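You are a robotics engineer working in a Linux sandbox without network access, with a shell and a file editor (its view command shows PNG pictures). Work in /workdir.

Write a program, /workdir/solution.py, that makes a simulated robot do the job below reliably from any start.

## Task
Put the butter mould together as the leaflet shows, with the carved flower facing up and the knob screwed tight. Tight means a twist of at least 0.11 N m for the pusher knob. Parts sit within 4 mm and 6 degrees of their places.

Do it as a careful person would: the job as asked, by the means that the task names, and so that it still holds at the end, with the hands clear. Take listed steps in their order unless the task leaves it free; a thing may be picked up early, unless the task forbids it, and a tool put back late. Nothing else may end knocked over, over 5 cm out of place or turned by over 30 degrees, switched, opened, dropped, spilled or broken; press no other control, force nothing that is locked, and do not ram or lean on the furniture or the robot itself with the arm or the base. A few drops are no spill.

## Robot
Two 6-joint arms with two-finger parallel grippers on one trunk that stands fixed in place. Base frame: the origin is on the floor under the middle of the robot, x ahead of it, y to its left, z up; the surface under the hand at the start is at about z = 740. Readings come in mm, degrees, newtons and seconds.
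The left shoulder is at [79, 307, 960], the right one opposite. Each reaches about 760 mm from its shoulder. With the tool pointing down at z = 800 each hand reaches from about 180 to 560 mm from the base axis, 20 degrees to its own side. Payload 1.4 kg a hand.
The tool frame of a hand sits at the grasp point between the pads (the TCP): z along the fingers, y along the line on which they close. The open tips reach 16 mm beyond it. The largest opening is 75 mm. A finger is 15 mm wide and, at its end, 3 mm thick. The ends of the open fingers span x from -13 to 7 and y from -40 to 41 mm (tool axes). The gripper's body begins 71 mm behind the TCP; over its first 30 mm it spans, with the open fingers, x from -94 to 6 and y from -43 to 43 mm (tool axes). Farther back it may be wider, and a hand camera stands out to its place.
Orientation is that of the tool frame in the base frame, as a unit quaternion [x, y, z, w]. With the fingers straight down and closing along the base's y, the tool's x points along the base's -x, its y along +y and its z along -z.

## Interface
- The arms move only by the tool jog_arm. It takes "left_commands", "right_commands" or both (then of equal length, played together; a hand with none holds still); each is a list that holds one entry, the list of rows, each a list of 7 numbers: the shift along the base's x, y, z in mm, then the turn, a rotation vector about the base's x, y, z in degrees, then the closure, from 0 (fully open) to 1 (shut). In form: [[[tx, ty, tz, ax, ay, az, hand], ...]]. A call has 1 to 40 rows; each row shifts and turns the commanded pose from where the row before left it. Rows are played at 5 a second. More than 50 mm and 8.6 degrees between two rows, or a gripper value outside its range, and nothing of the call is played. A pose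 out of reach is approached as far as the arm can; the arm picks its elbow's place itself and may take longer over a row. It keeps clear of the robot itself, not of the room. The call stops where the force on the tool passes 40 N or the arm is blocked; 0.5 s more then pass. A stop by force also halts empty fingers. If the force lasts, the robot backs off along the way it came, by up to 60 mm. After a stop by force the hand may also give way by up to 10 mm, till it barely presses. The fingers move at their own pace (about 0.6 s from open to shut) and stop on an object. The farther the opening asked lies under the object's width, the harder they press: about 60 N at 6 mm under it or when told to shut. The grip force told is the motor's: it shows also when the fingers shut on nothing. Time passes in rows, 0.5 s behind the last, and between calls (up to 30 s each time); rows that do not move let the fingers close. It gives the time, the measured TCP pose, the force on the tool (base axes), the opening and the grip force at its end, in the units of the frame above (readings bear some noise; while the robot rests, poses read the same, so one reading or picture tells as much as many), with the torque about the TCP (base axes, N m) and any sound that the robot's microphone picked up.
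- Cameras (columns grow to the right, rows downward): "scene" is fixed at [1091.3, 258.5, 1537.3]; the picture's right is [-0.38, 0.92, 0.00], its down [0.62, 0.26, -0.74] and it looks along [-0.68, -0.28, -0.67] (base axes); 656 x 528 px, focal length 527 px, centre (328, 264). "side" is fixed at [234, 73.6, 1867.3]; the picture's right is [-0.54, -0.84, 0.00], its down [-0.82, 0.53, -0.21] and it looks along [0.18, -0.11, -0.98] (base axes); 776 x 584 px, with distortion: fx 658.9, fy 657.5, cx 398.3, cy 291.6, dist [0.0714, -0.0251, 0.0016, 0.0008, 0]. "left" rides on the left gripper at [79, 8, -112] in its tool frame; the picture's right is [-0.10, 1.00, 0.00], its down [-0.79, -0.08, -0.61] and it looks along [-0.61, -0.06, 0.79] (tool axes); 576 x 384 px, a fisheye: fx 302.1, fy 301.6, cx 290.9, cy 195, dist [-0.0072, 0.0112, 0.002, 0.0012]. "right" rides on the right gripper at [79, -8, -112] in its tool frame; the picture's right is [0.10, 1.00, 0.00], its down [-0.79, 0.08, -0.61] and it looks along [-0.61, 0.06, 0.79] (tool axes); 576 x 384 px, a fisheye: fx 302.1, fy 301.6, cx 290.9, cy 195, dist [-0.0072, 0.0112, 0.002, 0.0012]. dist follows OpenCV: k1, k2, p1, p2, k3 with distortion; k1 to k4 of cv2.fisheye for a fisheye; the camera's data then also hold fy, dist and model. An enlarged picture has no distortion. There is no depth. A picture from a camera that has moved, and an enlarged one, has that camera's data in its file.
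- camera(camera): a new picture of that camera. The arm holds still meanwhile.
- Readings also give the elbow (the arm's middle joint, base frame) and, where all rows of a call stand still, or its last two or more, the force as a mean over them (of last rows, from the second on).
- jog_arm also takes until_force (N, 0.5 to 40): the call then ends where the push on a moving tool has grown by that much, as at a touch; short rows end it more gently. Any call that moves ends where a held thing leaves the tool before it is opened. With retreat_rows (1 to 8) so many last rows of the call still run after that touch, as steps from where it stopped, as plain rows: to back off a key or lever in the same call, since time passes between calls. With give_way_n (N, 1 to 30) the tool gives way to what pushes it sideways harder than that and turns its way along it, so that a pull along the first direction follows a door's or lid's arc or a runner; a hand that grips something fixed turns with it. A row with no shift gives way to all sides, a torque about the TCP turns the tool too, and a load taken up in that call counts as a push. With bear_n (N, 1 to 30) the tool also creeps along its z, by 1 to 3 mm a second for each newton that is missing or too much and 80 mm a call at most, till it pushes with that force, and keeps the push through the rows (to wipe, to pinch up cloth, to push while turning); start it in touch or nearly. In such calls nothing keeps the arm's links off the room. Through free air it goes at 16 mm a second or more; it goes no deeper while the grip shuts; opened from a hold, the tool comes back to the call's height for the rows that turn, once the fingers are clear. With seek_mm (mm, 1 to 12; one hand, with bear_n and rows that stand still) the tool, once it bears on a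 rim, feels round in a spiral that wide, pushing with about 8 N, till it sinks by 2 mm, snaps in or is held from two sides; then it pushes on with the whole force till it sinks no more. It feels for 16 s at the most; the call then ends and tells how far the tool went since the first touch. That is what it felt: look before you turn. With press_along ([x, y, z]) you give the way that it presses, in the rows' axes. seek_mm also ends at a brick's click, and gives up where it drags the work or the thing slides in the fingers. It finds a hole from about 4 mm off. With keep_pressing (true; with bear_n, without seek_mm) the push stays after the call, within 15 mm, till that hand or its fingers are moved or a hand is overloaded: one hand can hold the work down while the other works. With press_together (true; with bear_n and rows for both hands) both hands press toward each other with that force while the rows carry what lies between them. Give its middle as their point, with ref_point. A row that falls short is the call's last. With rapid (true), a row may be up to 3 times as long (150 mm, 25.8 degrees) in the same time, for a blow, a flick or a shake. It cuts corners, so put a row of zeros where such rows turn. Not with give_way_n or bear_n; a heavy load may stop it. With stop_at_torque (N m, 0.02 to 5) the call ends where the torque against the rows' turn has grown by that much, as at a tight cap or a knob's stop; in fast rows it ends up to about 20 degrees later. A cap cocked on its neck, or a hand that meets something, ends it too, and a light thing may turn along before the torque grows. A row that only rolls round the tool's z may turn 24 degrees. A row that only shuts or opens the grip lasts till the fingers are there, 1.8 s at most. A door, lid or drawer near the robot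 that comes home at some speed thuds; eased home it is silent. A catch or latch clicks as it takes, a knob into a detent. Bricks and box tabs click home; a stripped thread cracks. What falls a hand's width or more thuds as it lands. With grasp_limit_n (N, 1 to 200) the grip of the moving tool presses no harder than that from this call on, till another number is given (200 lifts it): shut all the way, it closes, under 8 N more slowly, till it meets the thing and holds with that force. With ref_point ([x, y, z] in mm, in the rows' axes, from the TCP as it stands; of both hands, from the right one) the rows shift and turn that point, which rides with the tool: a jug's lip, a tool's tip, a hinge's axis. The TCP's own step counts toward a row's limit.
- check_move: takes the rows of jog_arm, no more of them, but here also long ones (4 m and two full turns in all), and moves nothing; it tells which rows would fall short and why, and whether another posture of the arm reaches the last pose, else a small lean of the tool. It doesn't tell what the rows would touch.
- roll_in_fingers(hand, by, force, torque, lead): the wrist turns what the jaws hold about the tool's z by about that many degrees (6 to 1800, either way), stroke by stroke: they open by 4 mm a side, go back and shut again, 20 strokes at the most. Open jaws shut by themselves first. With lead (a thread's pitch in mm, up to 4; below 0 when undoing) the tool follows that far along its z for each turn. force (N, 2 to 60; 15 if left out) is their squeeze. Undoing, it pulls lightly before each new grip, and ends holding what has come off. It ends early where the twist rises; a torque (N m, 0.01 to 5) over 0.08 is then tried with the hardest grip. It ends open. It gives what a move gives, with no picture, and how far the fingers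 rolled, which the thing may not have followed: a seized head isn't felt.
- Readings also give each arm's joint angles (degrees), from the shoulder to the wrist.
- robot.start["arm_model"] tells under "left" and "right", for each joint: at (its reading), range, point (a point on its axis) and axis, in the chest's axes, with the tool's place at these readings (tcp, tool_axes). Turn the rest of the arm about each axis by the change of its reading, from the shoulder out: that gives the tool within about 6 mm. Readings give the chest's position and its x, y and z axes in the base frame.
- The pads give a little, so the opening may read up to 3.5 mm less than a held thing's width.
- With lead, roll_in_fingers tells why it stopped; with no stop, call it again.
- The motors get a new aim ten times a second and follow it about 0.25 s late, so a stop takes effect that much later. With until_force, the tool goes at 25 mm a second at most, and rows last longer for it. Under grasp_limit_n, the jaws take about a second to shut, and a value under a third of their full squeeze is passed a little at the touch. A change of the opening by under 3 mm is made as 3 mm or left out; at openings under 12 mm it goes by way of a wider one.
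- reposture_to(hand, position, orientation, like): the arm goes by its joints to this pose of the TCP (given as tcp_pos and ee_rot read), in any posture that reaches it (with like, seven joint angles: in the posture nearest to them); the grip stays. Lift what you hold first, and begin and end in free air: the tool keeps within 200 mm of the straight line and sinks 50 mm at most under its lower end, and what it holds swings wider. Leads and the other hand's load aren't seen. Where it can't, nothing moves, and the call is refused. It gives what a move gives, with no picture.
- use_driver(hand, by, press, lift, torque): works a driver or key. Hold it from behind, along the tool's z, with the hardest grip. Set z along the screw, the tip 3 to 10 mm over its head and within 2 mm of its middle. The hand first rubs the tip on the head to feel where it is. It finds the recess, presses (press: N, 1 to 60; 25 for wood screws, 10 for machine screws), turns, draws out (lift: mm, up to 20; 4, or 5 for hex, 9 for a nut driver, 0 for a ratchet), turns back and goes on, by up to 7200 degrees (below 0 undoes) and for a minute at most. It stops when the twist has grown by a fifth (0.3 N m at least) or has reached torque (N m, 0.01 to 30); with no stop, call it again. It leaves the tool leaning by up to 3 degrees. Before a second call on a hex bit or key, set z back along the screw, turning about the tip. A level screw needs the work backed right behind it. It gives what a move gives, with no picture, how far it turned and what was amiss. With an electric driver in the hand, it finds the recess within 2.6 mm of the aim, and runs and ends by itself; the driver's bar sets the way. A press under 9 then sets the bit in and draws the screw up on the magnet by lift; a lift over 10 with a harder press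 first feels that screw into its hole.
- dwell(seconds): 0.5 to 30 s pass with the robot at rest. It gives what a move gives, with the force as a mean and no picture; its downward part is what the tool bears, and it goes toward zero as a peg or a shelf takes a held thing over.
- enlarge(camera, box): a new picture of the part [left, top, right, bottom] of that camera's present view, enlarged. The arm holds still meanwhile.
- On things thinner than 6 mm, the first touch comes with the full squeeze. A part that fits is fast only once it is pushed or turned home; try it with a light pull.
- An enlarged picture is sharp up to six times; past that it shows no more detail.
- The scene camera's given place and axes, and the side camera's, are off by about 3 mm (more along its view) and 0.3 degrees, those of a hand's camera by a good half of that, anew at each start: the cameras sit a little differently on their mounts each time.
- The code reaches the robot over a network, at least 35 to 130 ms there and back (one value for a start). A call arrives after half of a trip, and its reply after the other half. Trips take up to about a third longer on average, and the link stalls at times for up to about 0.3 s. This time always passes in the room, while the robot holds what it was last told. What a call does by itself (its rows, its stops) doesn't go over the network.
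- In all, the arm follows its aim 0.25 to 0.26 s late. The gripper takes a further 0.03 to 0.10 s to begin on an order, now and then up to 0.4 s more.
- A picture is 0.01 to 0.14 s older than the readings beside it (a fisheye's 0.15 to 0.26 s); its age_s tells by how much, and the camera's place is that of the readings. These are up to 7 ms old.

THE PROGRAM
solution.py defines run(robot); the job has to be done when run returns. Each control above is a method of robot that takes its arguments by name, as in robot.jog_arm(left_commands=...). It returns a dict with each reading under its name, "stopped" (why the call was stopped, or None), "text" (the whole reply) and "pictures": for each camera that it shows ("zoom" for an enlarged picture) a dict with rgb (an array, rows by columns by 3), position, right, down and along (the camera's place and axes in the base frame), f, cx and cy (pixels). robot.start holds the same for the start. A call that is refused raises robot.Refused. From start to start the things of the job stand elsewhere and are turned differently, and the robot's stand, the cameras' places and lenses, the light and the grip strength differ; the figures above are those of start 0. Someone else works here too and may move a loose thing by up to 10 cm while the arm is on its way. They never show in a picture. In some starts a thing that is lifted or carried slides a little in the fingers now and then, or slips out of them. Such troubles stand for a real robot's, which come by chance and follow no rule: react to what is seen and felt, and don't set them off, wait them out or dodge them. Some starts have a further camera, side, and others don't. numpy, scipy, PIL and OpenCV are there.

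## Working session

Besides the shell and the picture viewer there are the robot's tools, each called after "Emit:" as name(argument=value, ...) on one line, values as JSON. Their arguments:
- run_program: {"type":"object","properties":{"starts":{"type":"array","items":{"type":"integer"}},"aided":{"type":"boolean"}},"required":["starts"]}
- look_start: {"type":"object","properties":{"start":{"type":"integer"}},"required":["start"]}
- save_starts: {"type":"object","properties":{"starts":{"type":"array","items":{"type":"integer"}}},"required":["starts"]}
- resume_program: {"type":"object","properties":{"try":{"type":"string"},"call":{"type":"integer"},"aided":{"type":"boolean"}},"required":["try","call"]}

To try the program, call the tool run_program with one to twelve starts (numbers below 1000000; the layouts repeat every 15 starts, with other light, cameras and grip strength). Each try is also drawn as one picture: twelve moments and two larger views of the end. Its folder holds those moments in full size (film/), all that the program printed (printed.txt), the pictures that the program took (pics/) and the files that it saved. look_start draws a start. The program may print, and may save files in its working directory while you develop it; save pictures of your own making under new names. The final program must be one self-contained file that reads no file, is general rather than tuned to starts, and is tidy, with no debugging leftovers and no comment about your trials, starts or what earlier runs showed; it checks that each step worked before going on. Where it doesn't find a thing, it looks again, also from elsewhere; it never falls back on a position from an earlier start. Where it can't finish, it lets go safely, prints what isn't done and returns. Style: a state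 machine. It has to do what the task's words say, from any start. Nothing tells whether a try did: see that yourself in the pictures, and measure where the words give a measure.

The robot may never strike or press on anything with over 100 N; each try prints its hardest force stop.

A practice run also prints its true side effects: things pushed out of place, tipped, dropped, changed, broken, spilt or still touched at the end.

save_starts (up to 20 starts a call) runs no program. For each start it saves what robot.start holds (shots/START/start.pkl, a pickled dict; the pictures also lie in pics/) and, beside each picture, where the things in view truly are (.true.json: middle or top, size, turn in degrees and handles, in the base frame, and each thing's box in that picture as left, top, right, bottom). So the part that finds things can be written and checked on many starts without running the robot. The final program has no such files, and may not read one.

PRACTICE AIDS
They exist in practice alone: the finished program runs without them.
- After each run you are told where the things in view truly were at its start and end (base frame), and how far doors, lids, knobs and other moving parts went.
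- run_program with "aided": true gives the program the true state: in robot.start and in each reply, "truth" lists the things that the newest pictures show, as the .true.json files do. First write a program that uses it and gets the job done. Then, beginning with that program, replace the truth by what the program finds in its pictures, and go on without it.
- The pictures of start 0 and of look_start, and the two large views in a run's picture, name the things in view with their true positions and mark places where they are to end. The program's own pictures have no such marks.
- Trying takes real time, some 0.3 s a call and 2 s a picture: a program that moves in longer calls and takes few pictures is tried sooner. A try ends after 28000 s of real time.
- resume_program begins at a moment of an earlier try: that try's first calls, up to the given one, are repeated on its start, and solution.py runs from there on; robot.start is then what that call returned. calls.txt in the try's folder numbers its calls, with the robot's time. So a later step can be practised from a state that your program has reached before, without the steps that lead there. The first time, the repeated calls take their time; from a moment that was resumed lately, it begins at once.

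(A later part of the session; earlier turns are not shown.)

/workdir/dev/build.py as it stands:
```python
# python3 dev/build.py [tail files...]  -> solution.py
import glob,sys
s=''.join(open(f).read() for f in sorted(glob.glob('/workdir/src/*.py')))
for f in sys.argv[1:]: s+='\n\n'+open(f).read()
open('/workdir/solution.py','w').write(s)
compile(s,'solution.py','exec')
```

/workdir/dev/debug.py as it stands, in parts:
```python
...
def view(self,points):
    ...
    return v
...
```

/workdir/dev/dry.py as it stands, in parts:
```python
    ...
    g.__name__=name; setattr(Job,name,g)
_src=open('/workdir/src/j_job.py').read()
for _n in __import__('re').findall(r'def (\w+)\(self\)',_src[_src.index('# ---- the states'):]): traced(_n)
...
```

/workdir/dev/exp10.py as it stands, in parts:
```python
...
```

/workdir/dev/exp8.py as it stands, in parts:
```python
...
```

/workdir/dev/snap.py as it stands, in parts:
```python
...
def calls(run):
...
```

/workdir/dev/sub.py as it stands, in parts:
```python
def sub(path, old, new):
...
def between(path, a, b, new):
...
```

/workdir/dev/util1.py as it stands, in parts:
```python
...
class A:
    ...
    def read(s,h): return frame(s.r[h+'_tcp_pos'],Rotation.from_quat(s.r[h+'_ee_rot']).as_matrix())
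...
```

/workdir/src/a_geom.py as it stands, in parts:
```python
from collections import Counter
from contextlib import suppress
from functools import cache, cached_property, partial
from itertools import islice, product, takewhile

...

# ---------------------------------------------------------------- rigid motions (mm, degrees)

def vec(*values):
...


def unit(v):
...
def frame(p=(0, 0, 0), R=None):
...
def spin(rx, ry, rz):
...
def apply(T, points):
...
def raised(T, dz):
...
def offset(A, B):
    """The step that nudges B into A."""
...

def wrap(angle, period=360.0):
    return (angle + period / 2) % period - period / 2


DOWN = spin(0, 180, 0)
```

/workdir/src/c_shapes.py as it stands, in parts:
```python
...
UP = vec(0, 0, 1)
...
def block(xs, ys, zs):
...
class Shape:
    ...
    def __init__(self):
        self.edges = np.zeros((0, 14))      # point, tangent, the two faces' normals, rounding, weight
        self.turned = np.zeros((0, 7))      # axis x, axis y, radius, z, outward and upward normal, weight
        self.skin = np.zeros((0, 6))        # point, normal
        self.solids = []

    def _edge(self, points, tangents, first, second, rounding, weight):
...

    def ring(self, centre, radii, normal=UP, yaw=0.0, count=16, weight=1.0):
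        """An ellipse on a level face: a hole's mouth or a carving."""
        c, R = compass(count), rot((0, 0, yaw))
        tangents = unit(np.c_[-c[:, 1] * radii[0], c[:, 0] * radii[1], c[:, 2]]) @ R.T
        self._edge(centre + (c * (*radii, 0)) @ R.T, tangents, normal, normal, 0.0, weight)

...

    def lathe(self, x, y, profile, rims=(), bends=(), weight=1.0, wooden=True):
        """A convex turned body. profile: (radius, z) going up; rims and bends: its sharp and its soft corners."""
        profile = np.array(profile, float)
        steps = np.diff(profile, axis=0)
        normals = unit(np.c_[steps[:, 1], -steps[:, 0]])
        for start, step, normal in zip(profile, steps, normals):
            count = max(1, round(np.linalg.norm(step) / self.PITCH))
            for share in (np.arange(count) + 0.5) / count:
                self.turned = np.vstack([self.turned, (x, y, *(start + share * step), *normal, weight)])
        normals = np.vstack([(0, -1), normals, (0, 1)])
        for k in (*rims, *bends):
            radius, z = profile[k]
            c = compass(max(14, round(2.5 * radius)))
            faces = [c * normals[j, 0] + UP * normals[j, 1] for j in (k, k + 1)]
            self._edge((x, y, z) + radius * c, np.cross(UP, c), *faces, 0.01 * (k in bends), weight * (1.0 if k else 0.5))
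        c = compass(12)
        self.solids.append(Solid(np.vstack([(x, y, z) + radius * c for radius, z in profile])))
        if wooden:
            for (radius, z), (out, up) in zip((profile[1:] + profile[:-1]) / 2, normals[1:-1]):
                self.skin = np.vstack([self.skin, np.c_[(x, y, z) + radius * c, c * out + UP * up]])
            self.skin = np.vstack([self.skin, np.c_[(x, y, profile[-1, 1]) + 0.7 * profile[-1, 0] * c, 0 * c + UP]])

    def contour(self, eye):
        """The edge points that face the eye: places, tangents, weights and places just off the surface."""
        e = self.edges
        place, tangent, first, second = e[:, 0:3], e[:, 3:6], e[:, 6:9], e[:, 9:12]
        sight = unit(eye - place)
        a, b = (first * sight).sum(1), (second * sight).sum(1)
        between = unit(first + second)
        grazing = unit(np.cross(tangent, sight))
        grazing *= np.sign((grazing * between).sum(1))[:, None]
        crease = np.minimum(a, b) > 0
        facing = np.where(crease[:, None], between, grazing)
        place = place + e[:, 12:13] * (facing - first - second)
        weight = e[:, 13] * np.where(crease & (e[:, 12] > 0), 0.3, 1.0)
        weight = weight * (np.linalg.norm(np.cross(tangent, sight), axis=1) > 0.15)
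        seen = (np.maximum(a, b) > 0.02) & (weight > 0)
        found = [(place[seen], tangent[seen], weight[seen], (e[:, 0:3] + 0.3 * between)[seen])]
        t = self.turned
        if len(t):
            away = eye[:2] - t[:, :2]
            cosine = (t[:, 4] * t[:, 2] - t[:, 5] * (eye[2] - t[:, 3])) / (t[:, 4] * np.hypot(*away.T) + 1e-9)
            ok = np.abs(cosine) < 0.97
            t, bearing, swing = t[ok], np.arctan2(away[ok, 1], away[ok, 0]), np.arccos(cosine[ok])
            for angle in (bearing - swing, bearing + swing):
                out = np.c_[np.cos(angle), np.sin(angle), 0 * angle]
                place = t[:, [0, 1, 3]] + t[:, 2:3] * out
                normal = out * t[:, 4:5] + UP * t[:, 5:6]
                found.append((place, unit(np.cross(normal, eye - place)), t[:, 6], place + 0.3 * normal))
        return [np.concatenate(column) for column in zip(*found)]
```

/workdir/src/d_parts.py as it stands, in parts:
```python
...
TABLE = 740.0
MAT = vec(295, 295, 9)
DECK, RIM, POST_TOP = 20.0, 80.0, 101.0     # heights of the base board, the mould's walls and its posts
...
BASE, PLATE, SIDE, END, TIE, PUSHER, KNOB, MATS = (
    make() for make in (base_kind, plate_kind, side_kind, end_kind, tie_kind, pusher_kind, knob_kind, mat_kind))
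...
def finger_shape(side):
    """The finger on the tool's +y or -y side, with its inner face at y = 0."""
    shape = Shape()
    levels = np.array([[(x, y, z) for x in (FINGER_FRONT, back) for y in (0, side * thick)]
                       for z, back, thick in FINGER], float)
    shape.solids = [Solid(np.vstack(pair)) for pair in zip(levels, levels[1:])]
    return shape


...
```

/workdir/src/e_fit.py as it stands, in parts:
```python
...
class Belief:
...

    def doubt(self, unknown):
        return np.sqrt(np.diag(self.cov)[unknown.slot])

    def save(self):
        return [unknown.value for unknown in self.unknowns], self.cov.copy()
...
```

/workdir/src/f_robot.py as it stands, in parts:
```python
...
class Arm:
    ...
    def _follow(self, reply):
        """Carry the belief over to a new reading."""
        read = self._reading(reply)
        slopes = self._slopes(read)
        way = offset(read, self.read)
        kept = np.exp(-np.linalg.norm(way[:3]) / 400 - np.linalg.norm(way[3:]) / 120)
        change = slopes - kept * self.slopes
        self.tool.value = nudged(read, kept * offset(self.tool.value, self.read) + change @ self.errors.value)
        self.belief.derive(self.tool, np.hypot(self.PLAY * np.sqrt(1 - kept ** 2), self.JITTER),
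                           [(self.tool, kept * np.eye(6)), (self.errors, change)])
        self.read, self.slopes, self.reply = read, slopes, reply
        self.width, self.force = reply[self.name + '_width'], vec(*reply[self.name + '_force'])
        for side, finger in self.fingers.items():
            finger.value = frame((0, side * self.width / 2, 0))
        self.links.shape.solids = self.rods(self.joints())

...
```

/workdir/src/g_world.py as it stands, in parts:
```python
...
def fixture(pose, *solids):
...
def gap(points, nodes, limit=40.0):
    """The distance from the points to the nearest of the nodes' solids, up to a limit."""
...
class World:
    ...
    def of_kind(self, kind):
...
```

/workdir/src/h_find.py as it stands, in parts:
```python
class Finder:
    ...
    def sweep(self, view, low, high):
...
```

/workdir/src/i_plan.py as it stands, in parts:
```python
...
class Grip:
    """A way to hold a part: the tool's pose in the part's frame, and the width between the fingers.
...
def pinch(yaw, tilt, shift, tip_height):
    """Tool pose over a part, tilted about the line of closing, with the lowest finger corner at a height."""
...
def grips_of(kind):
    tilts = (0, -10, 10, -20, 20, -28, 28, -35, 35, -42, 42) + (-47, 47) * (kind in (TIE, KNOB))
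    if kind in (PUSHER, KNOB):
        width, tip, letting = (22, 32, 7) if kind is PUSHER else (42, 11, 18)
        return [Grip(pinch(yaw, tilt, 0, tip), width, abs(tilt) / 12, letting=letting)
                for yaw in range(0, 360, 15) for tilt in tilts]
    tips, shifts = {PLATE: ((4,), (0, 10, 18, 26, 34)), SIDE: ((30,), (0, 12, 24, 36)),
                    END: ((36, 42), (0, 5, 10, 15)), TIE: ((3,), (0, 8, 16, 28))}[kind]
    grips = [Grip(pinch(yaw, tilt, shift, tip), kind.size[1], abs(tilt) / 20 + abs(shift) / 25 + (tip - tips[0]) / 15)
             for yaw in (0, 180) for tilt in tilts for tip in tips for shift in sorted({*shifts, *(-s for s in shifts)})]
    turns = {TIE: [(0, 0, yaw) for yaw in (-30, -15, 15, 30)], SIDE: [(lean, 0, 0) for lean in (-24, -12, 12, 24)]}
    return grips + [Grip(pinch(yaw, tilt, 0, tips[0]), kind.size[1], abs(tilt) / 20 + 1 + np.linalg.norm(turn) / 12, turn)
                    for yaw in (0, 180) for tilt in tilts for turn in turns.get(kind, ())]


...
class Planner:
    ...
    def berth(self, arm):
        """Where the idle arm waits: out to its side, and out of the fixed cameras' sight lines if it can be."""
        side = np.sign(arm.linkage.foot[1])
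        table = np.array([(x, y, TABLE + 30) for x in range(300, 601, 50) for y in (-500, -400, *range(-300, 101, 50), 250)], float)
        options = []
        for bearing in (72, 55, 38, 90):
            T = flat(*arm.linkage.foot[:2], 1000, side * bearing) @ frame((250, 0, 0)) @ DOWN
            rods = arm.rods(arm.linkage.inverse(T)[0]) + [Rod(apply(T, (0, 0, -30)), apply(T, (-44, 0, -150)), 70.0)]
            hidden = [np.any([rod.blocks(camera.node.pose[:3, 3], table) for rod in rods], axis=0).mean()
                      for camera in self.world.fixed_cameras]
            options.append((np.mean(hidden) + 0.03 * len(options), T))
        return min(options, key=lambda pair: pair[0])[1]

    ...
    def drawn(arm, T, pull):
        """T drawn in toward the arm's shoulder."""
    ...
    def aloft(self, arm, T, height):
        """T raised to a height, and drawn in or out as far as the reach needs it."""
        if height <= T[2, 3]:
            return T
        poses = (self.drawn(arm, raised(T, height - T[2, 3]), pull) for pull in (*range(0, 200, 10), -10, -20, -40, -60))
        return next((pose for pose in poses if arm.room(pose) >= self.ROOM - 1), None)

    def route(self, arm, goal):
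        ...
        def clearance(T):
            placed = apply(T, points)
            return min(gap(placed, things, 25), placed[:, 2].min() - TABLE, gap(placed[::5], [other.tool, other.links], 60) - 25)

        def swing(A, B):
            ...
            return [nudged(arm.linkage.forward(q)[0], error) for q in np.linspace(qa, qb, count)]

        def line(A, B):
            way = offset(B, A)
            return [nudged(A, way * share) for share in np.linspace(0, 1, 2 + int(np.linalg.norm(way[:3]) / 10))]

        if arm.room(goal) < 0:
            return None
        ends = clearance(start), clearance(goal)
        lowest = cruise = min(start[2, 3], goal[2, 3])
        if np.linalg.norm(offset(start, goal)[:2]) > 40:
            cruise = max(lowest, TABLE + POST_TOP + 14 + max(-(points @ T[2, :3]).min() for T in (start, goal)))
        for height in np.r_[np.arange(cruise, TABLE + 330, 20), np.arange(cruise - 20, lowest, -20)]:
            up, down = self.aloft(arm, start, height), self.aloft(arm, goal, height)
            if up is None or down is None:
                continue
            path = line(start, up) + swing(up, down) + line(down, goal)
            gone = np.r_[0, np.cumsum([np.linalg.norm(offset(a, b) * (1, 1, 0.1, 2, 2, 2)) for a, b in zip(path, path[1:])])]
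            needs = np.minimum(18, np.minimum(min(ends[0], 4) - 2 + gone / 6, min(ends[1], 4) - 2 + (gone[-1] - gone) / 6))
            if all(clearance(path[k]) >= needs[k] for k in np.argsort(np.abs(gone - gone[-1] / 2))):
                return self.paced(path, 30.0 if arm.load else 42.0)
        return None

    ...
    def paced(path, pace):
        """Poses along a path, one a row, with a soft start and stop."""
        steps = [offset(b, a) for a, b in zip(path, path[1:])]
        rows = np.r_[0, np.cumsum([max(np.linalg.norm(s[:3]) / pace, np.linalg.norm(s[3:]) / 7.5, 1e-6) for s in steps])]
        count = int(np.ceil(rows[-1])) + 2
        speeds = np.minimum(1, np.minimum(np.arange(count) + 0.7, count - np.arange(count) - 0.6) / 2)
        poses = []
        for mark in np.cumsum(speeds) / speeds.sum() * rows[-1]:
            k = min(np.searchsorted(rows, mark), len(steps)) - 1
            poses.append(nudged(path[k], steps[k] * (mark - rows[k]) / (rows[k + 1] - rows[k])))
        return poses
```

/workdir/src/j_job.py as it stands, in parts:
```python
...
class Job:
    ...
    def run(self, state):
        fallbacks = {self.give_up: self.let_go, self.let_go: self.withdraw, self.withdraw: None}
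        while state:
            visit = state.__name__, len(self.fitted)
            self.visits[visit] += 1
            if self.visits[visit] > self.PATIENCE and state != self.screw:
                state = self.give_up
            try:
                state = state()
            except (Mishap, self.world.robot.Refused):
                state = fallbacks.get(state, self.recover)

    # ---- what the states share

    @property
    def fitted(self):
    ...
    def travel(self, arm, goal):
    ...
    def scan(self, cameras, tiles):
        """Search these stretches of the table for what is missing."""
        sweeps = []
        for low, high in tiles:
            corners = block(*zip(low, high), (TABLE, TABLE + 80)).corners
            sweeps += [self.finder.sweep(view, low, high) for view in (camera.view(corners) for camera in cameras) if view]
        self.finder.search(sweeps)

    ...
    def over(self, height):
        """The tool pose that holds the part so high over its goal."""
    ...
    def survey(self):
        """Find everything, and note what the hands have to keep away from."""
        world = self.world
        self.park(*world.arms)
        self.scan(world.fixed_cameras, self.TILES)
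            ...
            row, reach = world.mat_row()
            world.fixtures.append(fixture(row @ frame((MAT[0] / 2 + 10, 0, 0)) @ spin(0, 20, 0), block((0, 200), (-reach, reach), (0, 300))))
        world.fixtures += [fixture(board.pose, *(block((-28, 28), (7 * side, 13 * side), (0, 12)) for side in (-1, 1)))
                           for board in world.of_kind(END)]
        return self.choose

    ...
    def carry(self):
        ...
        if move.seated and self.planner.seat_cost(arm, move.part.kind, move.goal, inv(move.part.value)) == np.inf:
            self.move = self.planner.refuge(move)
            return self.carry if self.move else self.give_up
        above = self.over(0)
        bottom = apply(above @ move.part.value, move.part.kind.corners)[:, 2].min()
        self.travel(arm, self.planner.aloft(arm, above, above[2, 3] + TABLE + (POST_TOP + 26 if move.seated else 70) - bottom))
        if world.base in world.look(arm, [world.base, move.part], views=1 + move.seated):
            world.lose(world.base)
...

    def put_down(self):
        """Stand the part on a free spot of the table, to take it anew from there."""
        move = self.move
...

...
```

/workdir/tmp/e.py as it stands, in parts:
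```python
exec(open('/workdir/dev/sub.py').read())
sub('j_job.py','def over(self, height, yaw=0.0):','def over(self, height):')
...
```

```bash
cd /workdir; python3 - <<'EOF'
exec(open('/workdir/dev/sub.py').read())
sub('a_geom.py', "from collections import Counter\n", '''"""Puts the butter mould together: plate, side boards, end boards, tie bars, pusher and knob, in the leaflet's order.

The parts are found by fitting models of their edges to pictures. The same fits tell how the hands truly stand, so
each part is steered by sight to its guides, lowered along them, and looked at again before the next one is taken.
Lengths are in mm and angles in degrees. The state machine is the class Job, at the end.
"""

from collections import Counter
''')
sub('a_geom.py', "rigid motions (mm, degrees)", "rigid motions")
sub('a_geom.py', '''def wrap(angle, period=360.0):
    return (angle + period / 2) % period - period / 2


''', '')
sub('e_fit.py', '''    def doubt(self, unknown):
        return np.sqrt(np.diag(self.cov)[unknown.slot])

''', '')
sub('f_robot.py', '''        self.read, self.slopes, self.reply = read, slopes, reply
        self.width, self.force = reply[self.name + '_width'], vec(*reply[self.name + '_force'])
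''', '''        self.read, self.slopes, self.width = read, slopes, reply[self.name + '_width']
''')
sub('c_shapes.py', '''            self._edge((x, y, z) + radius * c, np.cross(UP, c), *faces, 0.01 * (k in bends), weight * (1.0 if k else 0.5))
''', '''            self._edge((x, y, z) + radius * c, np.cross(UP, c), *faces, 0.01 * (k in bends), 1.0 if k else 0.5)
''')
sub('c_shapes.py', "def lathe(self, x, y, profile, rims=(), bends=(), weight=1.0, wooden=True):", "def lathe(self, x, y, profile, rims=(), bends=(), wooden=True):")
sub('c_shapes.py', "(x, y, *(start + share * step), *normal, weight)", "(x, y, *(start + share * step), *normal)")
sub('c_shapes.py', "self.turned = np.zeros((0, 7))      # axis x, axis y, radius, z, outward and upward normal, weight", "self.turned = np.zeros((0, 6))      # axis x, axis y, radius, z, outward and upward normal")
sub('c_shapes.py', "found.append((place, unit(np.cross(normal, eye - place)), t[:, 6], place + 0.3 * normal))", "found.append((place, unit(np.cross(normal, eye - place)), np.ones(len(t)), place + 0.3 * normal))")
sub('c_shapes.py', "def ring(self, centre, radii, normal=UP, yaw=0.0, count=16, weight=1.0):", "def ring(self, centre, radii, yaw=0.0, count=16):")
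sub('c_shapes.py', "tangents, normal, normal, 0.0, weight)", "tangents, UP, UP, 0.0, 1.0)")
between('i_plan.py', "    tips, shifts = {PLATE", "\n\nGRIPS =", '''    tips, shifts = {PLATE: ((4,), (10, 18, 26, 34)), SIDE: ((30,), (12, 24, 36)),
                    END: ((36, 42), (5, 10, 15)), TIE: ((3,), (8, 16, 28))}[kind]
    shifts = sorted([0, *shifts, *(-shift for shift in shifts)])
    turns = {TIE: [(0, 0, yaw) for yaw in (-30, -15, 15, 30)], SIDE: [(lean, 0, 0) for lean in (-24, -12, 12, 24)]}
    width = kind.size[1]
    square = [Grip(pinch(yaw, tilt, shift, tip), width, abs(tilt) / 20 + abs(shift) / 25 + (tip - tips[0]) / 15)
              for yaw, tilt, tip, shift in product((0, 180), tilts, tips, shifts)]
    askew = [Grip(pinch(yaw, tilt, 0, tips[0]), width, abs(tilt) / 20 + 1 + np.linalg.norm(turn) / 12, turn)
             for yaw, tilt, turn in product((0, 180), tilts, turns.get(kind, ()))]
    return square + askew
''')
sub('i_plan.py', '''        table = np.array([(x, y, TABLE + 30) for x in range(300, 601, 50) for y in (-500, -400, *range(-300, 101, 50), 250)], float)
''', '''        table = vec(*product(range(300, 601, 50), (-500, -400, *range(-300, 101, 50), 250), [TABLE + 30]))
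''')
sub('i_plan.py', '''        poses = (self.drawn(arm, raised(T, height - T[2, 3]), pull) for pull in (*range(0, 200, 10), -10, -20, -40, -60))
''', '''        high = raised(T, height - T[2, 3])
        poses = (self.drawn(arm, high, pull) for pull in (*range(0, 200, 10), -10, -20, -40, -60))
''')
sub('i_plan.py', '''            return min(gap(placed, things, 25), placed[:, 2].min() - TABLE, gap(placed[::5], [other.tool, other.links], 60) - 25)
''', '''            from_other_arm = gap(placed[::5], [other.tool, other.links], 60) - 25
            return min(gap(placed, things, 25), placed[:, 2].min() - TABLE, from_other_arm)
''')
sub('i_plan.py', '''            gone = np.r_[0, np.cumsum([np.linalg.norm(offset(a, b) * (1, 1, 0.1, 2, 2, 2)) for a, b in zip(path, path[1:])])]
            needs = np.minimum(18, np.minimum(min(ends[0], 4) - 2 + gone / 6, min(ends[1], 4) - 2 + (gone[-1] - gone) / 6))
''', '''            steps = np.array([offset(a, b) for a, b in pairwise(path)])
            gone = np.r_[0, np.linalg.norm(steps * (1, 1, 0.1, 2, 2, 2), axis=1).cumsum()]
            needs = np.minimum(18, np.minimum(ends[0] + gone / 6, ends[1] + (gone[-1] - gone) / 6))
''')
sub('i_plan.py', "        ends = clearance(start), clearance(goal)\n", "        ends = [min(clearance(T), 4) - 2 for T in (start, goal)]\n")
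sub('i_plan.py', '''        steps = [offset(b, a) for a, b in zip(path, path[1:])]
        rows = np.r_[0, np.cumsum([max(np.linalg.norm(s[:3]) / pace, np.linalg.norm(s[3:]) / 7.5, 1e-6) for s in steps])]
''', '''        steps = [offset(b, a) for a, b in pairwise(path)]
        times = [max(np.linalg.norm(step[:3]) / pace, np.linalg.norm(step[3:]) / 7.5, 1e-6) for step in steps]
        rows = np.r_[0, np.cumsum(times)]
''')
sub('a_geom.py', "from itertools import islice, product, takewhile", "from itertools import islice, pairwise, product, takewhile")
sub('d_parts.py', "for pair in zip(levels, levels[1:])]", "for pair in pairwise(levels)]")
sub('j_job.py', '''            sweeps += [self.finder.sweep(view, low, high) for view in (camera.view(corners) for camera in cameras) if view]
''', '''            views = [camera.view(corners) for camera in cameras]
            sweeps += [self.finder.sweep(view, low, high) for view in views if view]
''')
sub('j_job.py', '''            world.fixtures.append(fixture(row @ frame((MAT[0] / 2 + 10, 0, 0)) @ spin(0, 20, 0), block((0, 200), (-reach, reach), (0, 300))))
        world.fixtures += [fixture(board.pose, *(block((-28, 28), (7 * side, 13 * side), (0, 12)) for side in (-1, 1)))
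                           for board in world.of_kind(END)]
''', '''            leaflet = row @ frame((MAT[0] / 2 + 10, 0, 0)) @ spin(0, 20, 0)
            world.fixtures.append(fixture(leaflet, block((0, 200), (-reach, reach), (0, 300))))
        rack = [block((-28, 28), (7 * side, 13 * side), (0, 12)) for side in (-1, 1)]
        world.fixtures += [fixture(board.pose, *rack) for board in world.of_kind(END)]
''')
sub('j_job.py', '''            self.move = self.planner.refuge(move)
            return self.carry if self.move else self.give_up
        above = self.over(0)
        bottom = apply(above @ move.part.value, move.part.kind.corners)[:, 2].min()
        self.travel(arm, self.planner.aloft(arm, above, above[2, 3] + TABLE + (POST_TOP + 26 if move.seated else 70) - bottom))
''', '''            return self.divert
        goal = self.over(0)
        bottom = apply(goal @ move.part.value, move.part.kind.corners)[:, 2].min()
        rise = TABLE + (POST_TOP + 26 if move.seated else 70) - bottom
        self.travel(arm, self.planner.aloft(arm, goal, goal[2, 3] + rise))
''')
sub('j_job.py', '''    def put_down(self):
''', '''    def divert(self):
        """The held part can't go where it was meant to: pick a free spot for it instead."""
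        refuge = self.planner.refuge(self.move)
        self.move = refuge or self.move
        return self.carry if refuge else self.give_up

    def put_down(self):
''')
sub('j_job.py', '''            self.move = self.planner.refuge(move)
            return self.carry if self.move else self.give_up
''', '''            return self.divert
''')
sub('j_job.py', '''                state = fallbacks.get(state, self.recover)
''', '''                state = fallbacks.get(state, self.recover)
            except (ArithmeticError, LookupError, ValueError) as error:
                print(f'Could not work out the step "{state.__name__}": {error}')
                state = fallbacks.get(state, self.recover)
''')
EOF
grep -n "weight" src/c_shapes.py src/d_parts.py | head -30; grep -n "wrap(\|\.doubt(\|\.reply\|\.force" dev/debug.py dev/dry.py dev/mock.py dev/snap.py dev/exp10.py dev/exp8.py; python3 --version
```

```text
src/c_shapes.py:71:        self.edges = np.zeros((0, 14))      # point, tangent, the two faces' normals, rounding, weight
src/c_shapes.py:76:    def _edge(self, points, tangents, first, second, rounding, weight):
src/c_shapes.py:78:        self.edges = np.vstack([self.edges, np.c_[tuple(columns + [np.tile((rounding, weight), (len(points), 1))])]])
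src/c_shapes.py:80:    def line(self, a, b, first, second, rounding=0.0, weight=1.0):
src/c_shapes.py:84:        self._edge(a + shares[:, None] * (b - a), unit(b - a), first, second, rounding, weight)
src/c_shapes.py:154:        """The edge points that face the eye: places, tangents, weights and places just off the surface."""
src/c_shapes.py:165:        weight = e[:, 13] * np.where(crease & (e[:, 12] > 0), 0.3, 1.0)
src/c_shapes.py:166:        weight = weight * (np.linalg.norm(np.cross(tangent, sight), axis=1) > 0.15)
src/c_shapes.py:167:        seen = (np.maximum(a, b) > 0.02) & (weight > 0)
src/c_shapes.py:168:        found = [(place[seen], tangent[seen], weight[seen], (e[:, 0:3] + 0.3 * between)[seen])]
dev/debug.py:44:    return 'err%s y%.0f t%.0f/%.0f'%(mid-t['centre'],wrap(yaw_of(thing.pose)-yaw_of(true_pose(t)),thing.kind.period or 1e-3),tilt_of(thing.pose),t['tilt'])
dev/debug.py:78:        if abs(wrap(yaw_of(B)-yaw_of(w.base.pose)))>90: B=B@spin(0,0,180)
dev/debug.py:94:    for a in job.world.arms: a.reply=None
Python 3.13.15
```

View /workdir/start0/pics/000_scene.png

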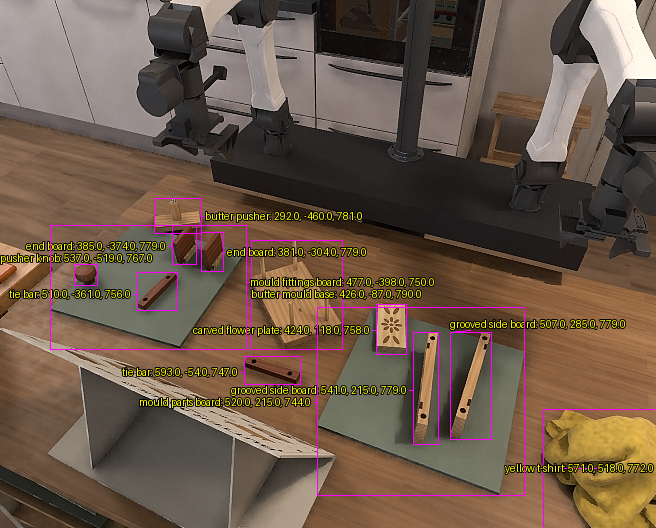

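```bash
cd /workdir; sed -i '2a def wrap(angle, period=360.0): return (angle + period / 2) % period - period / 2' dev/debug.py; grep -ln "wrap(" dev/*.py; python3 dev/build.py; awk 'length>120{print FILENAME": "FNR": "length}' src/*.py
cat > tmp/t2.py <<'EOF'
import glob,numpy as np
def load(d):
    g={'__name__':'m'}; exec(''.join(open(f).read() for f in sorted(glob.glob(d+'/*.py'))),g); return g
A,B=load('/workdir/bak/src_027'),load('/workdir/src')
for k in 'BASE PLATE SIDE END TIE PUSHER KNOB MATS'.split():
    a,b=A[k],B[k]; eye=np.array([100.,200,300])
    print(k,all(np.allclose(x,y) for x,y in zip(a.shape.contour(eye),b.shape.contour(eye))), end=' ')
    if a in A['GRIPS']:
        ga,gb=A['GRIPS'][a],B['GRIPS'][b]; print(len(ga)==len(gb) and all(np.allclose(x.taking,y.taking) and x.cost==y.cost and x.wide==y.wide for x,y in zip(ga,gb)),end='; ')
EOF
python3 tmp/t2.py; echo; sed -n 1,200p dev/dry.py | head -60
```

```text
dev/debug.py
dev/findcheck.py
dev/track.py
BASE True PLATE True True; SIDE True True; END True True; TIE True True; PUSHER True True; KNOB True True; MATS True 
# dry run of the state machine on a kinematic stand-in with perfect eyes: python3 dev/dry.py MODE seed0 count [-v]
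exec(open('/workdir/dev/mock.py').read())
import copy,traceback
V='-v' in sys.argv
class Dry:
    class Refused(Exception): pass
    def __init__(s,n,rng,mode):
        s.start=start(n); s.rng=rng; s.mode=mode; s.n=0; s.notes=[]; s.clock=0
        w=mock_world(n%15 if len(truth(n%15))>=len(truth(n)) else n); s.true=w
        s.things=w.things; s.held={}; s.pose={a.name:a._reading(s.start) for a in w.arms}; s.width={a.name:75.0 for a in w.arms}; s.arms={a.name:a for a in w.arms}
        s.shove_at=rng.integers(3,60) if 'm' in mode else -1; s.worst=99
    def shove(s):
        job=s.job; m=job.move
        loose=[t for t in s.things if t.kind is not MATS and t.parent is None and t not in s.held.values() and (t.kind is not BASE or 'b' in s.mode)]
        t=min(loose,key=lambda t:np.linalg.norm(t.pose[:3,3]-m.part.pose[:3,3])) if m and s.rng.random()<0.8 else s.rng.choice(loose)
        if 'b' in s.mode: t=s.true.base
        for _ in range(50):
            a=s.rng.uniform(0,6.28); d=s.rng.uniform(40,100)
            T=s.true.bedded(t.kind,flat(*(t.pose[:2,3]+d*vec(np.cos(a),np.sin(a))),TABLE,yaw_of(t.pose)+s.rng.uniform(-25,25)))[0]
            others=[o for o in s.things+s.true.fixtures if o not in s.true.family(t) and o.kind is not MATS] if 0 else [o for o in s.things if o not in s.true.family(t) and o.kind is not MATS]+s.true.fixtures
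            if gap(apply(T,t.kind.points),others,12)>10 and tilt_of(T)<1 and max(np.linalg.norm(T[:2,3]-a.linkage.foot[:2]) for a in s.arms.values())>0 and min(np.linalg.norm(T[:2,3]-a.linkage.foot[:2]) for a in s.arms.values())<max(560,min(np.linalg.norm(t.pose[:2,3]-a.linkage.foot[:2]) for a in s.arms.values())):
                t.value=T; s.notes.append('shoved %s to %s'%(t.kind.name,np.r_[T[:2,3],yaw_of(T)].round())); return
    def jog_arm(s,**kw):
        s.n+=1; name='left' if 'left_commands' in kw else 'right'; arm=s.arms[name]; stopped=None; T=s.pose[name]; job=s.job
        if s.shove_at>=0 and s.n>=s.shove_at and len(kw[name+'_commands'][0])>14 and not s.held: s.shove_at=-1; s.shove()
        for row in kw[name+'_commands'][0]:
            assert np.linalg.norm(row[:3])<=50 and np.linalg.norm(row[3:6])<=8.6,row
            s.clock+=0.2; last=s.pose[name]
            T=nudged(T,np.array(row[:6]))
            if arm.linkage.inverse(T)[1]>-0.3: s.pose[name]=T
            else: s.notes.append('short@%s'%job.state)
            P=s.pose[name]; want=75*(1-row[6]); h=s.held.get(name)
            if h is None and want<s.width[name]:
                for t in s.things:
                    if t.kind in LEAFLET and gap(apply(P,[PAD,PAD+(0,0,6),(7,0,15),(-8,0,15)]),[t],3)<1 and (t.parent is None or t.kind is KNOB or job.move.part.kind is t.kind) and want<job.move.grip.width:
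                        h=s.held[name]=t; s.hold=inv(P)@t.pose; s.was=t.parent; t.parent=None
                        if job.move.grip.askew and job.state=='grasp': s.hold=inv(job.move.grip.pose) if np.linalg.norm(offset(s.hold,inv(job.move.grip.taking))[3:])<20 else inv(job.move.grip.pose)@spin(0,0,180)
                        s.gw=job.move.grip.width
            if h is not None:
                h.value=P@s.hold
                if want>s.gw:
                    del s.held[name]
                    if np.linalg.norm((h.pose[:3,3]-s.true.base.pose[:3,3])[:2])<100 and h.pose[2,3]>TABLE+15:
                        h.value=inv(s.true.base.pose)@h.pose; h.parent=s.true.base
                        h.value[2,3]=h.kind.seats[0][2,3]+(h.kind is KNOB)*max(0,7-1.25*s.__dict__.get('spun',0)/360)
                    else: s.true.lay(h,nudged(job.move.goal,offset(h.pose,job.move.goal)*(1,1,0,0,0,1)))
                    h=None
                elif 'stop_at_torque' in kw:
                    s.spun=s.__dict__.get('spun',0)-row[5]
                    if s.spun>5.6*360: stopped='torque'; break
                elif 'd' in s.mode and job.state=='carry' and s.rng.random()<(0.012 if 't' not in s.mode else 0.12*((h.kind in BOARDS) and h.kind not in s.__dict__.setdefault('fell',[]))):
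                    del s.held[name]; T0=flat(*(h.pose[:2,3]+s.rng.normal(0,15,2)),TABLE,yaw_of(h.pose)+s.rng.normal(0,10))
                    if (h.kind in BOARDS) and 't' in s.mode: T0=T0@h.kind.lying(spin(s.rng.choice([-90,90]),0,0))
                    T0=s.true.bedded(h.kind,T0)[0]
                    if gap(apply(T0,h.kind.points),[o for o in s.things if o is not h and o.kind is not MATS]+s.true.fixtures,5)>2:
                        h.value=T0; s.__dict__.setdefault('fell',[]).append(h.kind); s.notes.append('dropped %s at %s'%(h.kind.name,h.pose[:2,3].round())); h=None; stopped='left the tool'; s.width[name]=0; break
                    s.held[name]=h
            s.width[name]=s.gw if h is not None else want
            if job.state=='rake' and row is kw[name+'_commands'][0][0] and not job.__dict__.get('raked'):
                t=min((t for t in s.things if t.kind is job.move.part.kind),key=lambda t:np.linalg.norm(t.pose[:2,3]-P[:2,3])); t.value=s.true.bedded(t.kind,flat(*job.move.goal[:3,3],yaw_of(job.move.goal)))[0]; job.raked=1
```

```bash
cd /workdir; export OMP_NUM_THREADS=1; (timeout 500 python3 dev/dry.py m 900 15 > tmp/dry_a.txt 2>&1 &) ; timeout 500 python3 dev/dry.py mb 930 15 > tmp/dry_b.txt 2>&1; sleep 15; cut -c1-220 tmp/dry_a.txt; echo; cut -c1-220 tmp/dry_b.txt
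```

```text
seed 900 start 25 layout 10 Done.
     26s shoved end board to [ 493. -318.   20.] search3 put_down8
seed 901 start 26 layout 11 Done.
     24s put_down2 shoved pusher to [ 386. -441. -128.] search7
seed 902 start 27 layout 12 Done.
     26s put_down2 shoved tie bar to [ 555. -363.   27.] search5 put_down6
seed 903 start 28 layout 13 Done.
     36s put_down1 put_down2 shoved side board to [ 281.   41. -103.] search2
seed 904 start 29 layout 14 Done.
     30s put_down0 put_down2 shoved tie bar to [ 665. -326. -102.] search6 put_down6
seed 905 start 100 layout 10 Done.
     28s shoved end board to [ 479. -319.   -7.] search3 put_down8
seed 906 start 777 layout 12 Done.
     25s put_down2 shoved tie bar to [ 516. -539. -128.] search6
seed 907 start 1001 layout 11 Done.
     25s put_down2 shoved side board to [226.  56. 106.] search2
seed 908 start 20002 layout 7 Done.
     24s shoved tie bar to [ 517. -404.  113.] search6
seed 909 start 300003 layout 3 Done.
     42s shoved side board to [490. 278. -72.] search1 put_down1 put_down2 rake6 search6
seed 910 start 0 layout 0 Done.
     31s put_down1 put_down2 shoved side board to [328.  51.  91.] search2
seed 911 start 1 layout 1 Done.
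     29s put_down2 shoved end board to [ 474. -306.   -8.] search4 rake6 search6
seed 912 start 2 layout 2 Done.
     37s put_down2 shoved side board to [362. 106. -85.] search2 put_down2
seed 913 start 3 layout 3 Done.
     37s shoved side board to [493. 265. -66.] search1 put_down1 put_down2 rake6 search6

seed 930 start 20 layout 5 Done.
     41s shoved base board to [ 319. -143. -148.] HIT-0@approach/1:['base board'] search1 put_down2
seed 931 start 21 layout 6 Done.
     27s put_down1 put_down2 shoved base board to [ 417. -129. -150.] search2 put_down8
seed 932 start 22 layout 7 Done.
     26s shoved base board to [ 307. -174.  115.] search1
seed 933 start 23 layout 8 Done.
     30s put_down1 put_down2 shoved base board to [ 290. -259.   15.] search2 put_down6
seed 934 start 24 layout 9 Done.
     24s shoved base board to [ 332. -217.  127.] search5
seed 935 start 25 layout 10 Done.
     26s shoved base board to [ 338. -112.   80.] search5 put_down8
seed 936 start 26 layout 11 Done.
     25s put_down2 shoved base board to [ 354. -153.    6.] search4
seed 937 start 27 layout 12 Done.
     25s put_down2 shoved base board to [ 284. -152.   -9.] search5 put_down6
seed 938 start 28 layout 13 Done.
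     34s shoved base board to [ 370. -236.   -8.] search1 put_down1 put_down2
seed 939 start 29 layout 14 Done.
     35s shoved base board to [ 446. -138. -154.] search0 put_down0 put_down1 put_down2 rake6 search6 put_down6
seed 940 start 100 layout 10 Done.
     24s shoved base board to [ 344. -246.   72.] search3 put_down8
seed 941 start 777 layout 12 Done.
     29s shoved base board to [ 295. -229.  -13.] search1 put_down1 put_down2 put_down6
seed 942 start 1001 layout 11 Done.
     25s put_down2 shoved base board to [ 282. -179.   17.] search4
seed 943 start 20002 layout 7 Done.
     22s shoved base board to [ 493. -181.  128.] search6
seed 944 start 300003 layout 3 Done.
     26s put_down1 shoved base board to [ 350. -220. -130.] search1 put_down2 rake6 search6
```

```bash
cd /workdir; python3 dev/build.py; cp -r src bak/src_028; cp solution.py bak/clean_028.py; wc -l solution.py
```

```text
2273 solution.py
```

Emit:
run_program(starts=[76,77,79,80])

```text
start 76: the program ran to its end; ended at 899 s after 372 calls; force stops 0; side effects: none; picture: runs/028_start76/film.png
truly, at the start (base frame, mm): butter mould base middle [358.0, -139.0, 790.0], turned 1.0 degrees; carved flower plate middle [468.0, 138.0, 758.0], turned -14.0 degrees; grooved side board middle [488.0, 303.0, 779.0], turned 175.0 degrees; end board middle [430.0, -271.0, 779.0], turned -95.0 degrees; tie bar middle [610.0, -59.0, 747.0], turned 43.0 degrees; grooved side board middle [564.0, 145.0, 779.0], turned -85.0 degrees; end board middle [424.0, -340.0, 779.0], turned -95.0 degrees; tie bar middle [638.0, -344.0, 756.0], turned -10.0 degrees; butter pusher middle [426.0, -482.0, 785.0], turned -58.0 degrees; pusher knob middle [550.0, -329.0, 767.0], turned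 163.0 degrees; mould fittings board middle [511.0, -378.0, 750.0], turned -95.0 degrees; mould parts board middle [520.0, 217.0, 744.0], turned -92.0 degrees; yellow t-shirt middle [571.0, 518.0, 772.0], its own corners (two of the hem, then the upper outer ends) [[575.0, 439.0, 741.0], [567.0, 511.0, 741.0], [669.0, 567.0, 741.0], [494.0, 463.0, 741.0]], the middle of its top edge [593.0, 602.0, 745.0], 21% lying open
truly, at the end (base frame, mm): butter mould base middle [357.0, -139.0, 790.0], turned 1.0 degrees; carved flower plate middle [358.0, -139.0, 769.0], turned 0.0 degrees; grooved side board middle [357.0, -102.0, 790.0], turned -179.0 degrees; end board middle [419.0, -138.0, 790.0], turned 0.0 degrees; tie bar middle [437.0, -138.0, 827.0], turned 1.0 degrees; grooved side board middle [357.0, -175.0, 790.0], turned 1.0 degrees; end board middle [295.0, -138.0, 790.0], turned 0.0 degrees; tie bar middle [277.0, -140.0, 827.0], turned 1.0 degrees; butter pusher middle [355.0, -139.0, 814.0], turned -1.0 degrees; pusher knob middle [355.0, -139.0, 858.0], turned 42.0 degrees
truly, parts that move: citrus press lever turns from 80 (shut) to 0 (open) degrees: 80 at the start, 80 to 80 on the way, 80 at the end
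Done.

start 77: the program ran to its end; ended at 839 s after 338 calls; force stops 0; side effects: none; picture: runs/028_start77/film.png
truly, at the start (base frame, mm): butter mould base middle [395.0, -126.0, 790.0], turned 13.0 degrees; carved flower plate middle [488.0, 44.0, 758.0], turned -116.0 degrees; grooved side board middle [535.0, 250.0, 779.0], turned 177.0 degrees; end board middle [458.0, -340.0, 779.0], turned -84.0 degrees; tie bar middle [605.0, -128.0, 747.0], turned 64.0 degrees; grooved side board middle [636.0, 193.0, 779.0], turned -7.0 degrees; end board middle [465.0, -409.0, 779.0], turned -84.0 degrees; tie bar middle [656.0, -365.0, 756.0], turned 92.0 degrees; butter pusher middle [401.0, -523.0, 782.0], turned 127.0 degrees; pusher knob middle [565.0, -575.0, 767.0], turned -67.0 degrees; yellow t-shirt middle [621.0, 468.0, 772.0], its own corners (two of the hem, then the upper outer ends) [[625.0, 389.0, 741.0], [617.0, 461.0, 741.0], [719.0, 517.0, 741.0], [544.0, 413.0, 741.0]], the middle of its top edge [643.0, 552.0, 745.0], 21% lying open; mould parts board middle [570.0, 165.0, 744.0], turned -90.0 degrees; mould fittings board middle [558.0, -430.0, 750.0], turned -84.0 degrees
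truly, at the end (base frame, mm): butter mould base middle [396.0, -126.0, 790.0], turned 13.0 degrees; carved flower plate middle [396.0, -126.0, 769.0], turned -167.0 degrees; grooved side board middle [388.0, -90.0, 790.0], turned -167.0 degrees; end board middle [456.0, -113.0, 790.0], turned 13.0 degrees; tie bar middle [473.0, -108.0, 827.0], turned -167.0 degrees; grooved side board middle [404.0, -161.0, 790.0], turned 13.0 degrees; end board middle [336.0, -139.0, 790.0], turned 13.0 degrees; tie bar middle [318.0, -143.0, 827.0], turned -167.0 degrees; butter pusher middle [397.0, -125.0, 814.0], turned -169.0 degrees; pusher knob middle [397.0, -125.0, 858.0], turned 88.0 degrees
truly, parts that move: citrus press lever turns from 80 (shut) to 0 (open) degrees: 80 at the start, 80 to 80 on the way, 80 at the end; nut mill crank turns from 0 (shut) to 360 (open) degrees: -72000 at the start, -72000 to -72000 on the way, -72000 at the end
Done.

start 79: the program ran to its end; ended at 758 s after 311 calls; force stops 0; side effects: none; picture: runs/028_start79/film.png
truly, at the start (base frame, mm): butter mould base middle [371.0, -178.0, 790.0], turned -178.0 degrees; carved flower plate middle [434.0, 5.0, 758.0], turned 92.0 degrees; grooved side board middle [474.0, 189.0, 779.0], turned -180.0 degrees; end board middle [423.0, -390.0, 779.0], turned -88.0 degrees; tie bar middle [550.0, -170.0, 747.0], turned 91.0 degrees; grooved side board middle [555.0, 102.0, 779.0], turned 6.0 degrees; end board middle [426.0, -460.0, 779.0], turned -88.0 degrees; tie bar middle [613.0, -426.0, 756.0], turned -16.0 degrees; butter pusher middle [388.0, -537.0, 785.0], turned -177.0 degrees; pusher knob middle [543.0, -629.0, 767.0], turned 20.0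 degrees; yellow t-shirt middle [571.0, 418.0, 772.0], its own corners (two of the hem, then the upper outer ends) [[575.0, 339.0, 741.0], [567.0, 411.0, 741.0], [669.0, 467.0, 741.0], [494.0, 363.0, 741.0]], the middle of its top edge [593.0, 502.0, 745.0], 21% lying open; mould parts board middle [514.0, 106.0, 744.0], turned -87.0 degrees; mould fittings board middle [517.0, -486.0, 750.0], turned -88.0 degrees
truly, at the end (base frame, mm): butter mould base middle [372.0, -178.0, 790.0], turned -178.0 degrees; carved flower plate middle [372.0, -178.0, 769.0], turned 1.0 degrees; grooved side board middle [371.0, -141.0, 790.0], turned -179.0 degrees; end board middle [433.0, -176.0, 790.0], turned 1.0 degrees; tie bar middle [292.0, -180.0, 827.0], turned -178.0 degrees; grooved side board middle [373.0, -214.0, 790.0], turned 2.0 degrees; end board middle [310.0, -178.0, 790.0], turned 1.0 degrees; tie bar middle [452.0, -176.0, 827.0], turned -179.0 degrees; butter pusher middle [371.0, -178.0, 814.0], turned 0.0 degrees; pusher knob middle [371.0, -178.0, 858.0], turned 165.0 degrees
truly, parts that move: citrus press lever turns from 80 (shut) to 0 (open) degrees: 80 at the start, 80 to 80 on the way, 80 at the end; nut mill crank turns from 0 (shut) to 360 (open) degrees: -72000 at the start, -72000 to -72000 on the way, -72000 at the end
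Done.

start 80: the program ran to its end; ended at 913 s after 387 calls; force stops 0; side effects: none; picture: runs/028_start80/film.png
truly, at the start (base frame, mm): butter mould base middle [393.0, -108.0, 790.0], turned -154.0 degrees; carved flower plate middle [409.0, 89.0, 758.0], turned 89.0 degrees; grooved side board middle [567.0, 268.0, 779.0], turned -2.0 degrees; end board middle [432.0, -281.0, 779.0], turned -89.0 degrees; tie bar middle [612.0, -259.0, 756.0], turned 32.0 degrees; grooved side board middle [478.0, 206.0, 779.0], turned -8.0 degrees; end board middle [434.0, -351.0, 779.0], turned -89.0 degrees; tie bar middle [585.0, -518.0, 756.0], turned -173.0 degrees; butter pusher middle [424.0, -419.0, 785.0], turned 1.0 degrees; pusher knob middle [526.0, -488.0, 767.0], turned -137.0 degrees; mould fittings board middle [524.0, -379.0, 750.0], turned -89.0 degrees; mould parts board middle [512.0, 193.0, 744.0], turned -96.0 degrees
truly, at the end (base frame, mm): butter mould base middle [393.0, -108.0, 790.0], turned -154.0 degrees; carved flower plate middle [393.0, -108.0, 769.0], turned 25.0 degrees; grooved side board middle [409.0, -141.0, 790.0], turned 26.0 degrees; end board middle [337.0, -135.0, 790.0], turned 25.0 degrees; tie bar middle [465.0, -74.0, 827.0], turned -154.0 degrees; grooved side board middle [377.0, -75.0, 790.0], turned -154.0 degrees; end board middle [448.0, -81.0, 790.0], turned 26.0 degrees; tie bar middle [321.0, -142.0, 827.0], turned 26.0 degrees; butter pusher middle [392.0, -109.0, 814.0], turned -156.0 degrees; pusher knob middle [392.0, -109.0, 858.0], turned -84.0 degrees
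truly, parts that move: citrus press lever turns from 80 (shut) to 0 (open) degrees: 80 at the start, 80 to 80 on the way, 80 at the end; nut mill crank turns from 0 (shut) to 360 (open) degrees: -72000 at the start, -72000 to -72000 on the way, -72000 at the end
Done.
```

```bash
cd /workdir; ls runs/028_start76 runs/028_start76/film; cat runs/028_start76/printed.txt; tail -22 runs/028_start76/calls.txt | cut -c1-330
```

```text
runs/028_start76:
calls.txt
film
film.png
pics
printed.txt
solution.py

runs/028_start76/film:
00_0s.png
01_43s.png
02_85s.png
03_122s.png
04_164s.png
05_209s.png
06_287s.png
07_359s.png
08_454s.png
09_568s.png
10_758s.png
11_899s.png
Done.
351 817.4 s jog_arm
352 824.2 s jog_arm
353 824.3 s enlarge
354 826.6 s jog_arm
355 830.0 s jog_arm
356 844.0 s jog_arm
357 852.4 s jog_arm
358 854.5 s jog_arm
359 861.3 s jog_arm
360 861.5 s enlarge
361 863.7 s jog_arm
362 866.9 s jog_arm
363 881.8 s jog_arm
364 883.8 s jog_arm
365 887.7 s jog_arm
366 887.8 s enlarge
367 887.9 s enlarge
368 891.7 s jog_arm
369 893.7 s jog_arm
370 893.9 s enlarge
371 898.8 s jog_arm
372 899.0 s enlarge
```

View /workdir/runs/028_start76/film.png

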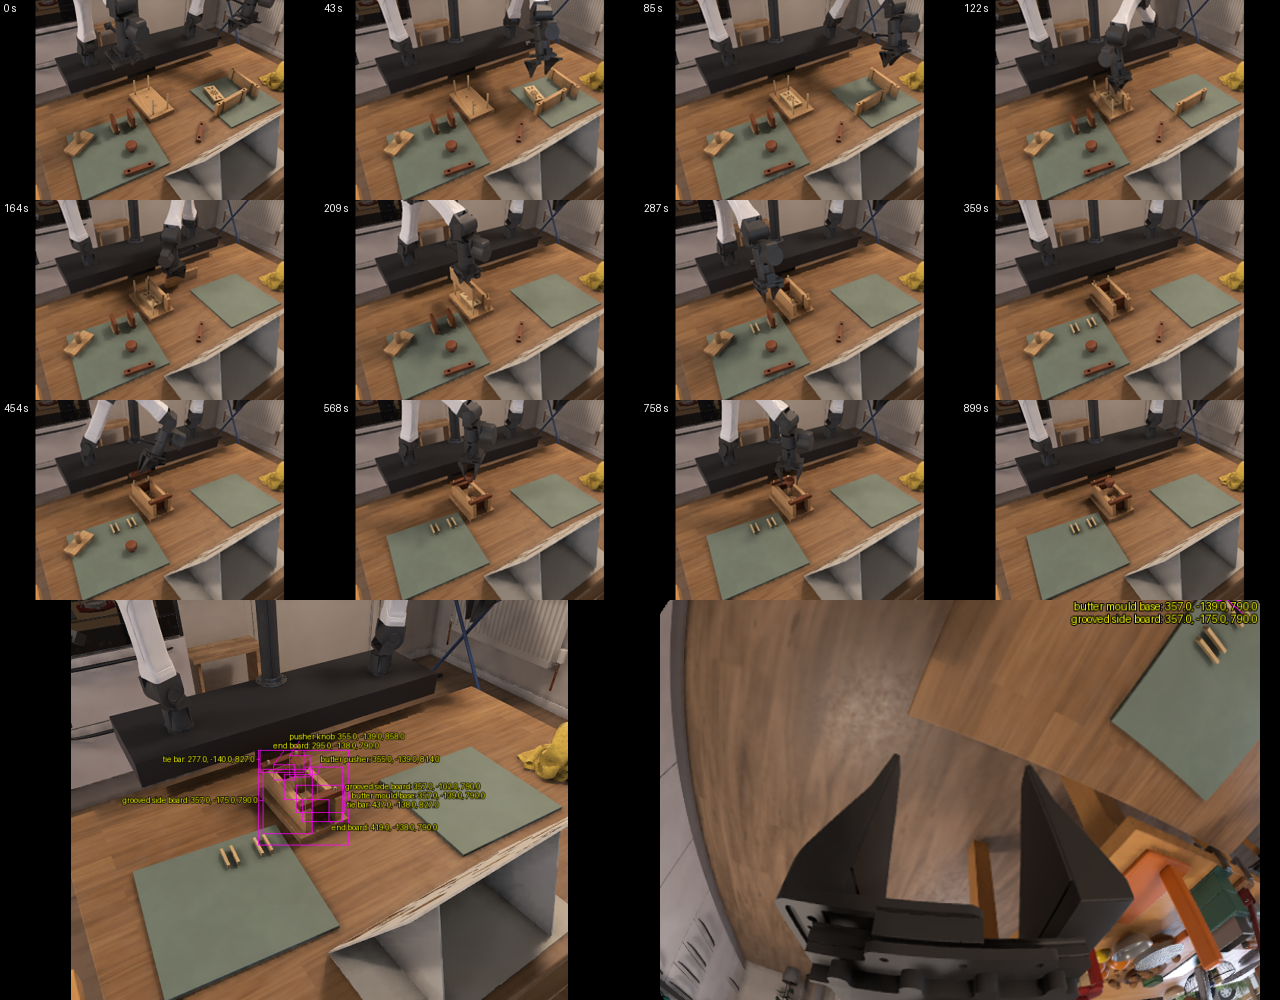

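```bash
cd /workdir; cat > tmp/t3.py <<'EOF'
import pickle,glob,numpy as np
for p in sorted(glob.glob('/workdir/runs/02[2-6]*/calls.pkl')):
    f=open(p,'rb'); prev=None; out=[]
    while True:
        try: n,k,r=pickle.load(f)
        except Exception: break
        if n=='jog_arm':
            h='left' if 'left_commands' in k else 'right'
            if k.get('stop_at_torque')==0.25: out.append((prev[h+'_moment'][2],r[h+'_moment'][2],r['stopped']))
            prev=r
    print(p.split('/')[-2],out)
EOF
python3 tmp/t3.py | cut -c1-330
```

```text
022_start64 [(0.0, 0.03, 'stopped in row 4 (right hand): the torque grew by the amount asked; the commanded pose is now the measured one')]
022_start67 []
022_start69 []
022_start72 []
023_start67 []
024_start67 []
025_start61 []
025_start63 [(0.0, 0.03, 'stopped in row 8 (right hand): the torque grew by the amount asked; the commanded pose is now the measured one')]
025_start66 [(-0.03, 0.02, 'stopped in row 17 (right hand): the torque grew by the amount asked; the commanded pose is now the measured one')]
025_start71 [(0.02, 0.01, 'stopped in row 15 (right hand): the torque grew by the amount asked; the commanded pose is now the measured one')]
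026_start61 []
026_start62 []
026_start65 [(0.0, 0.05, 'stopped in row 3 (right hand): the torque grew by the amount asked; the commanded pose is now the measured one')]
026_start68 []
```

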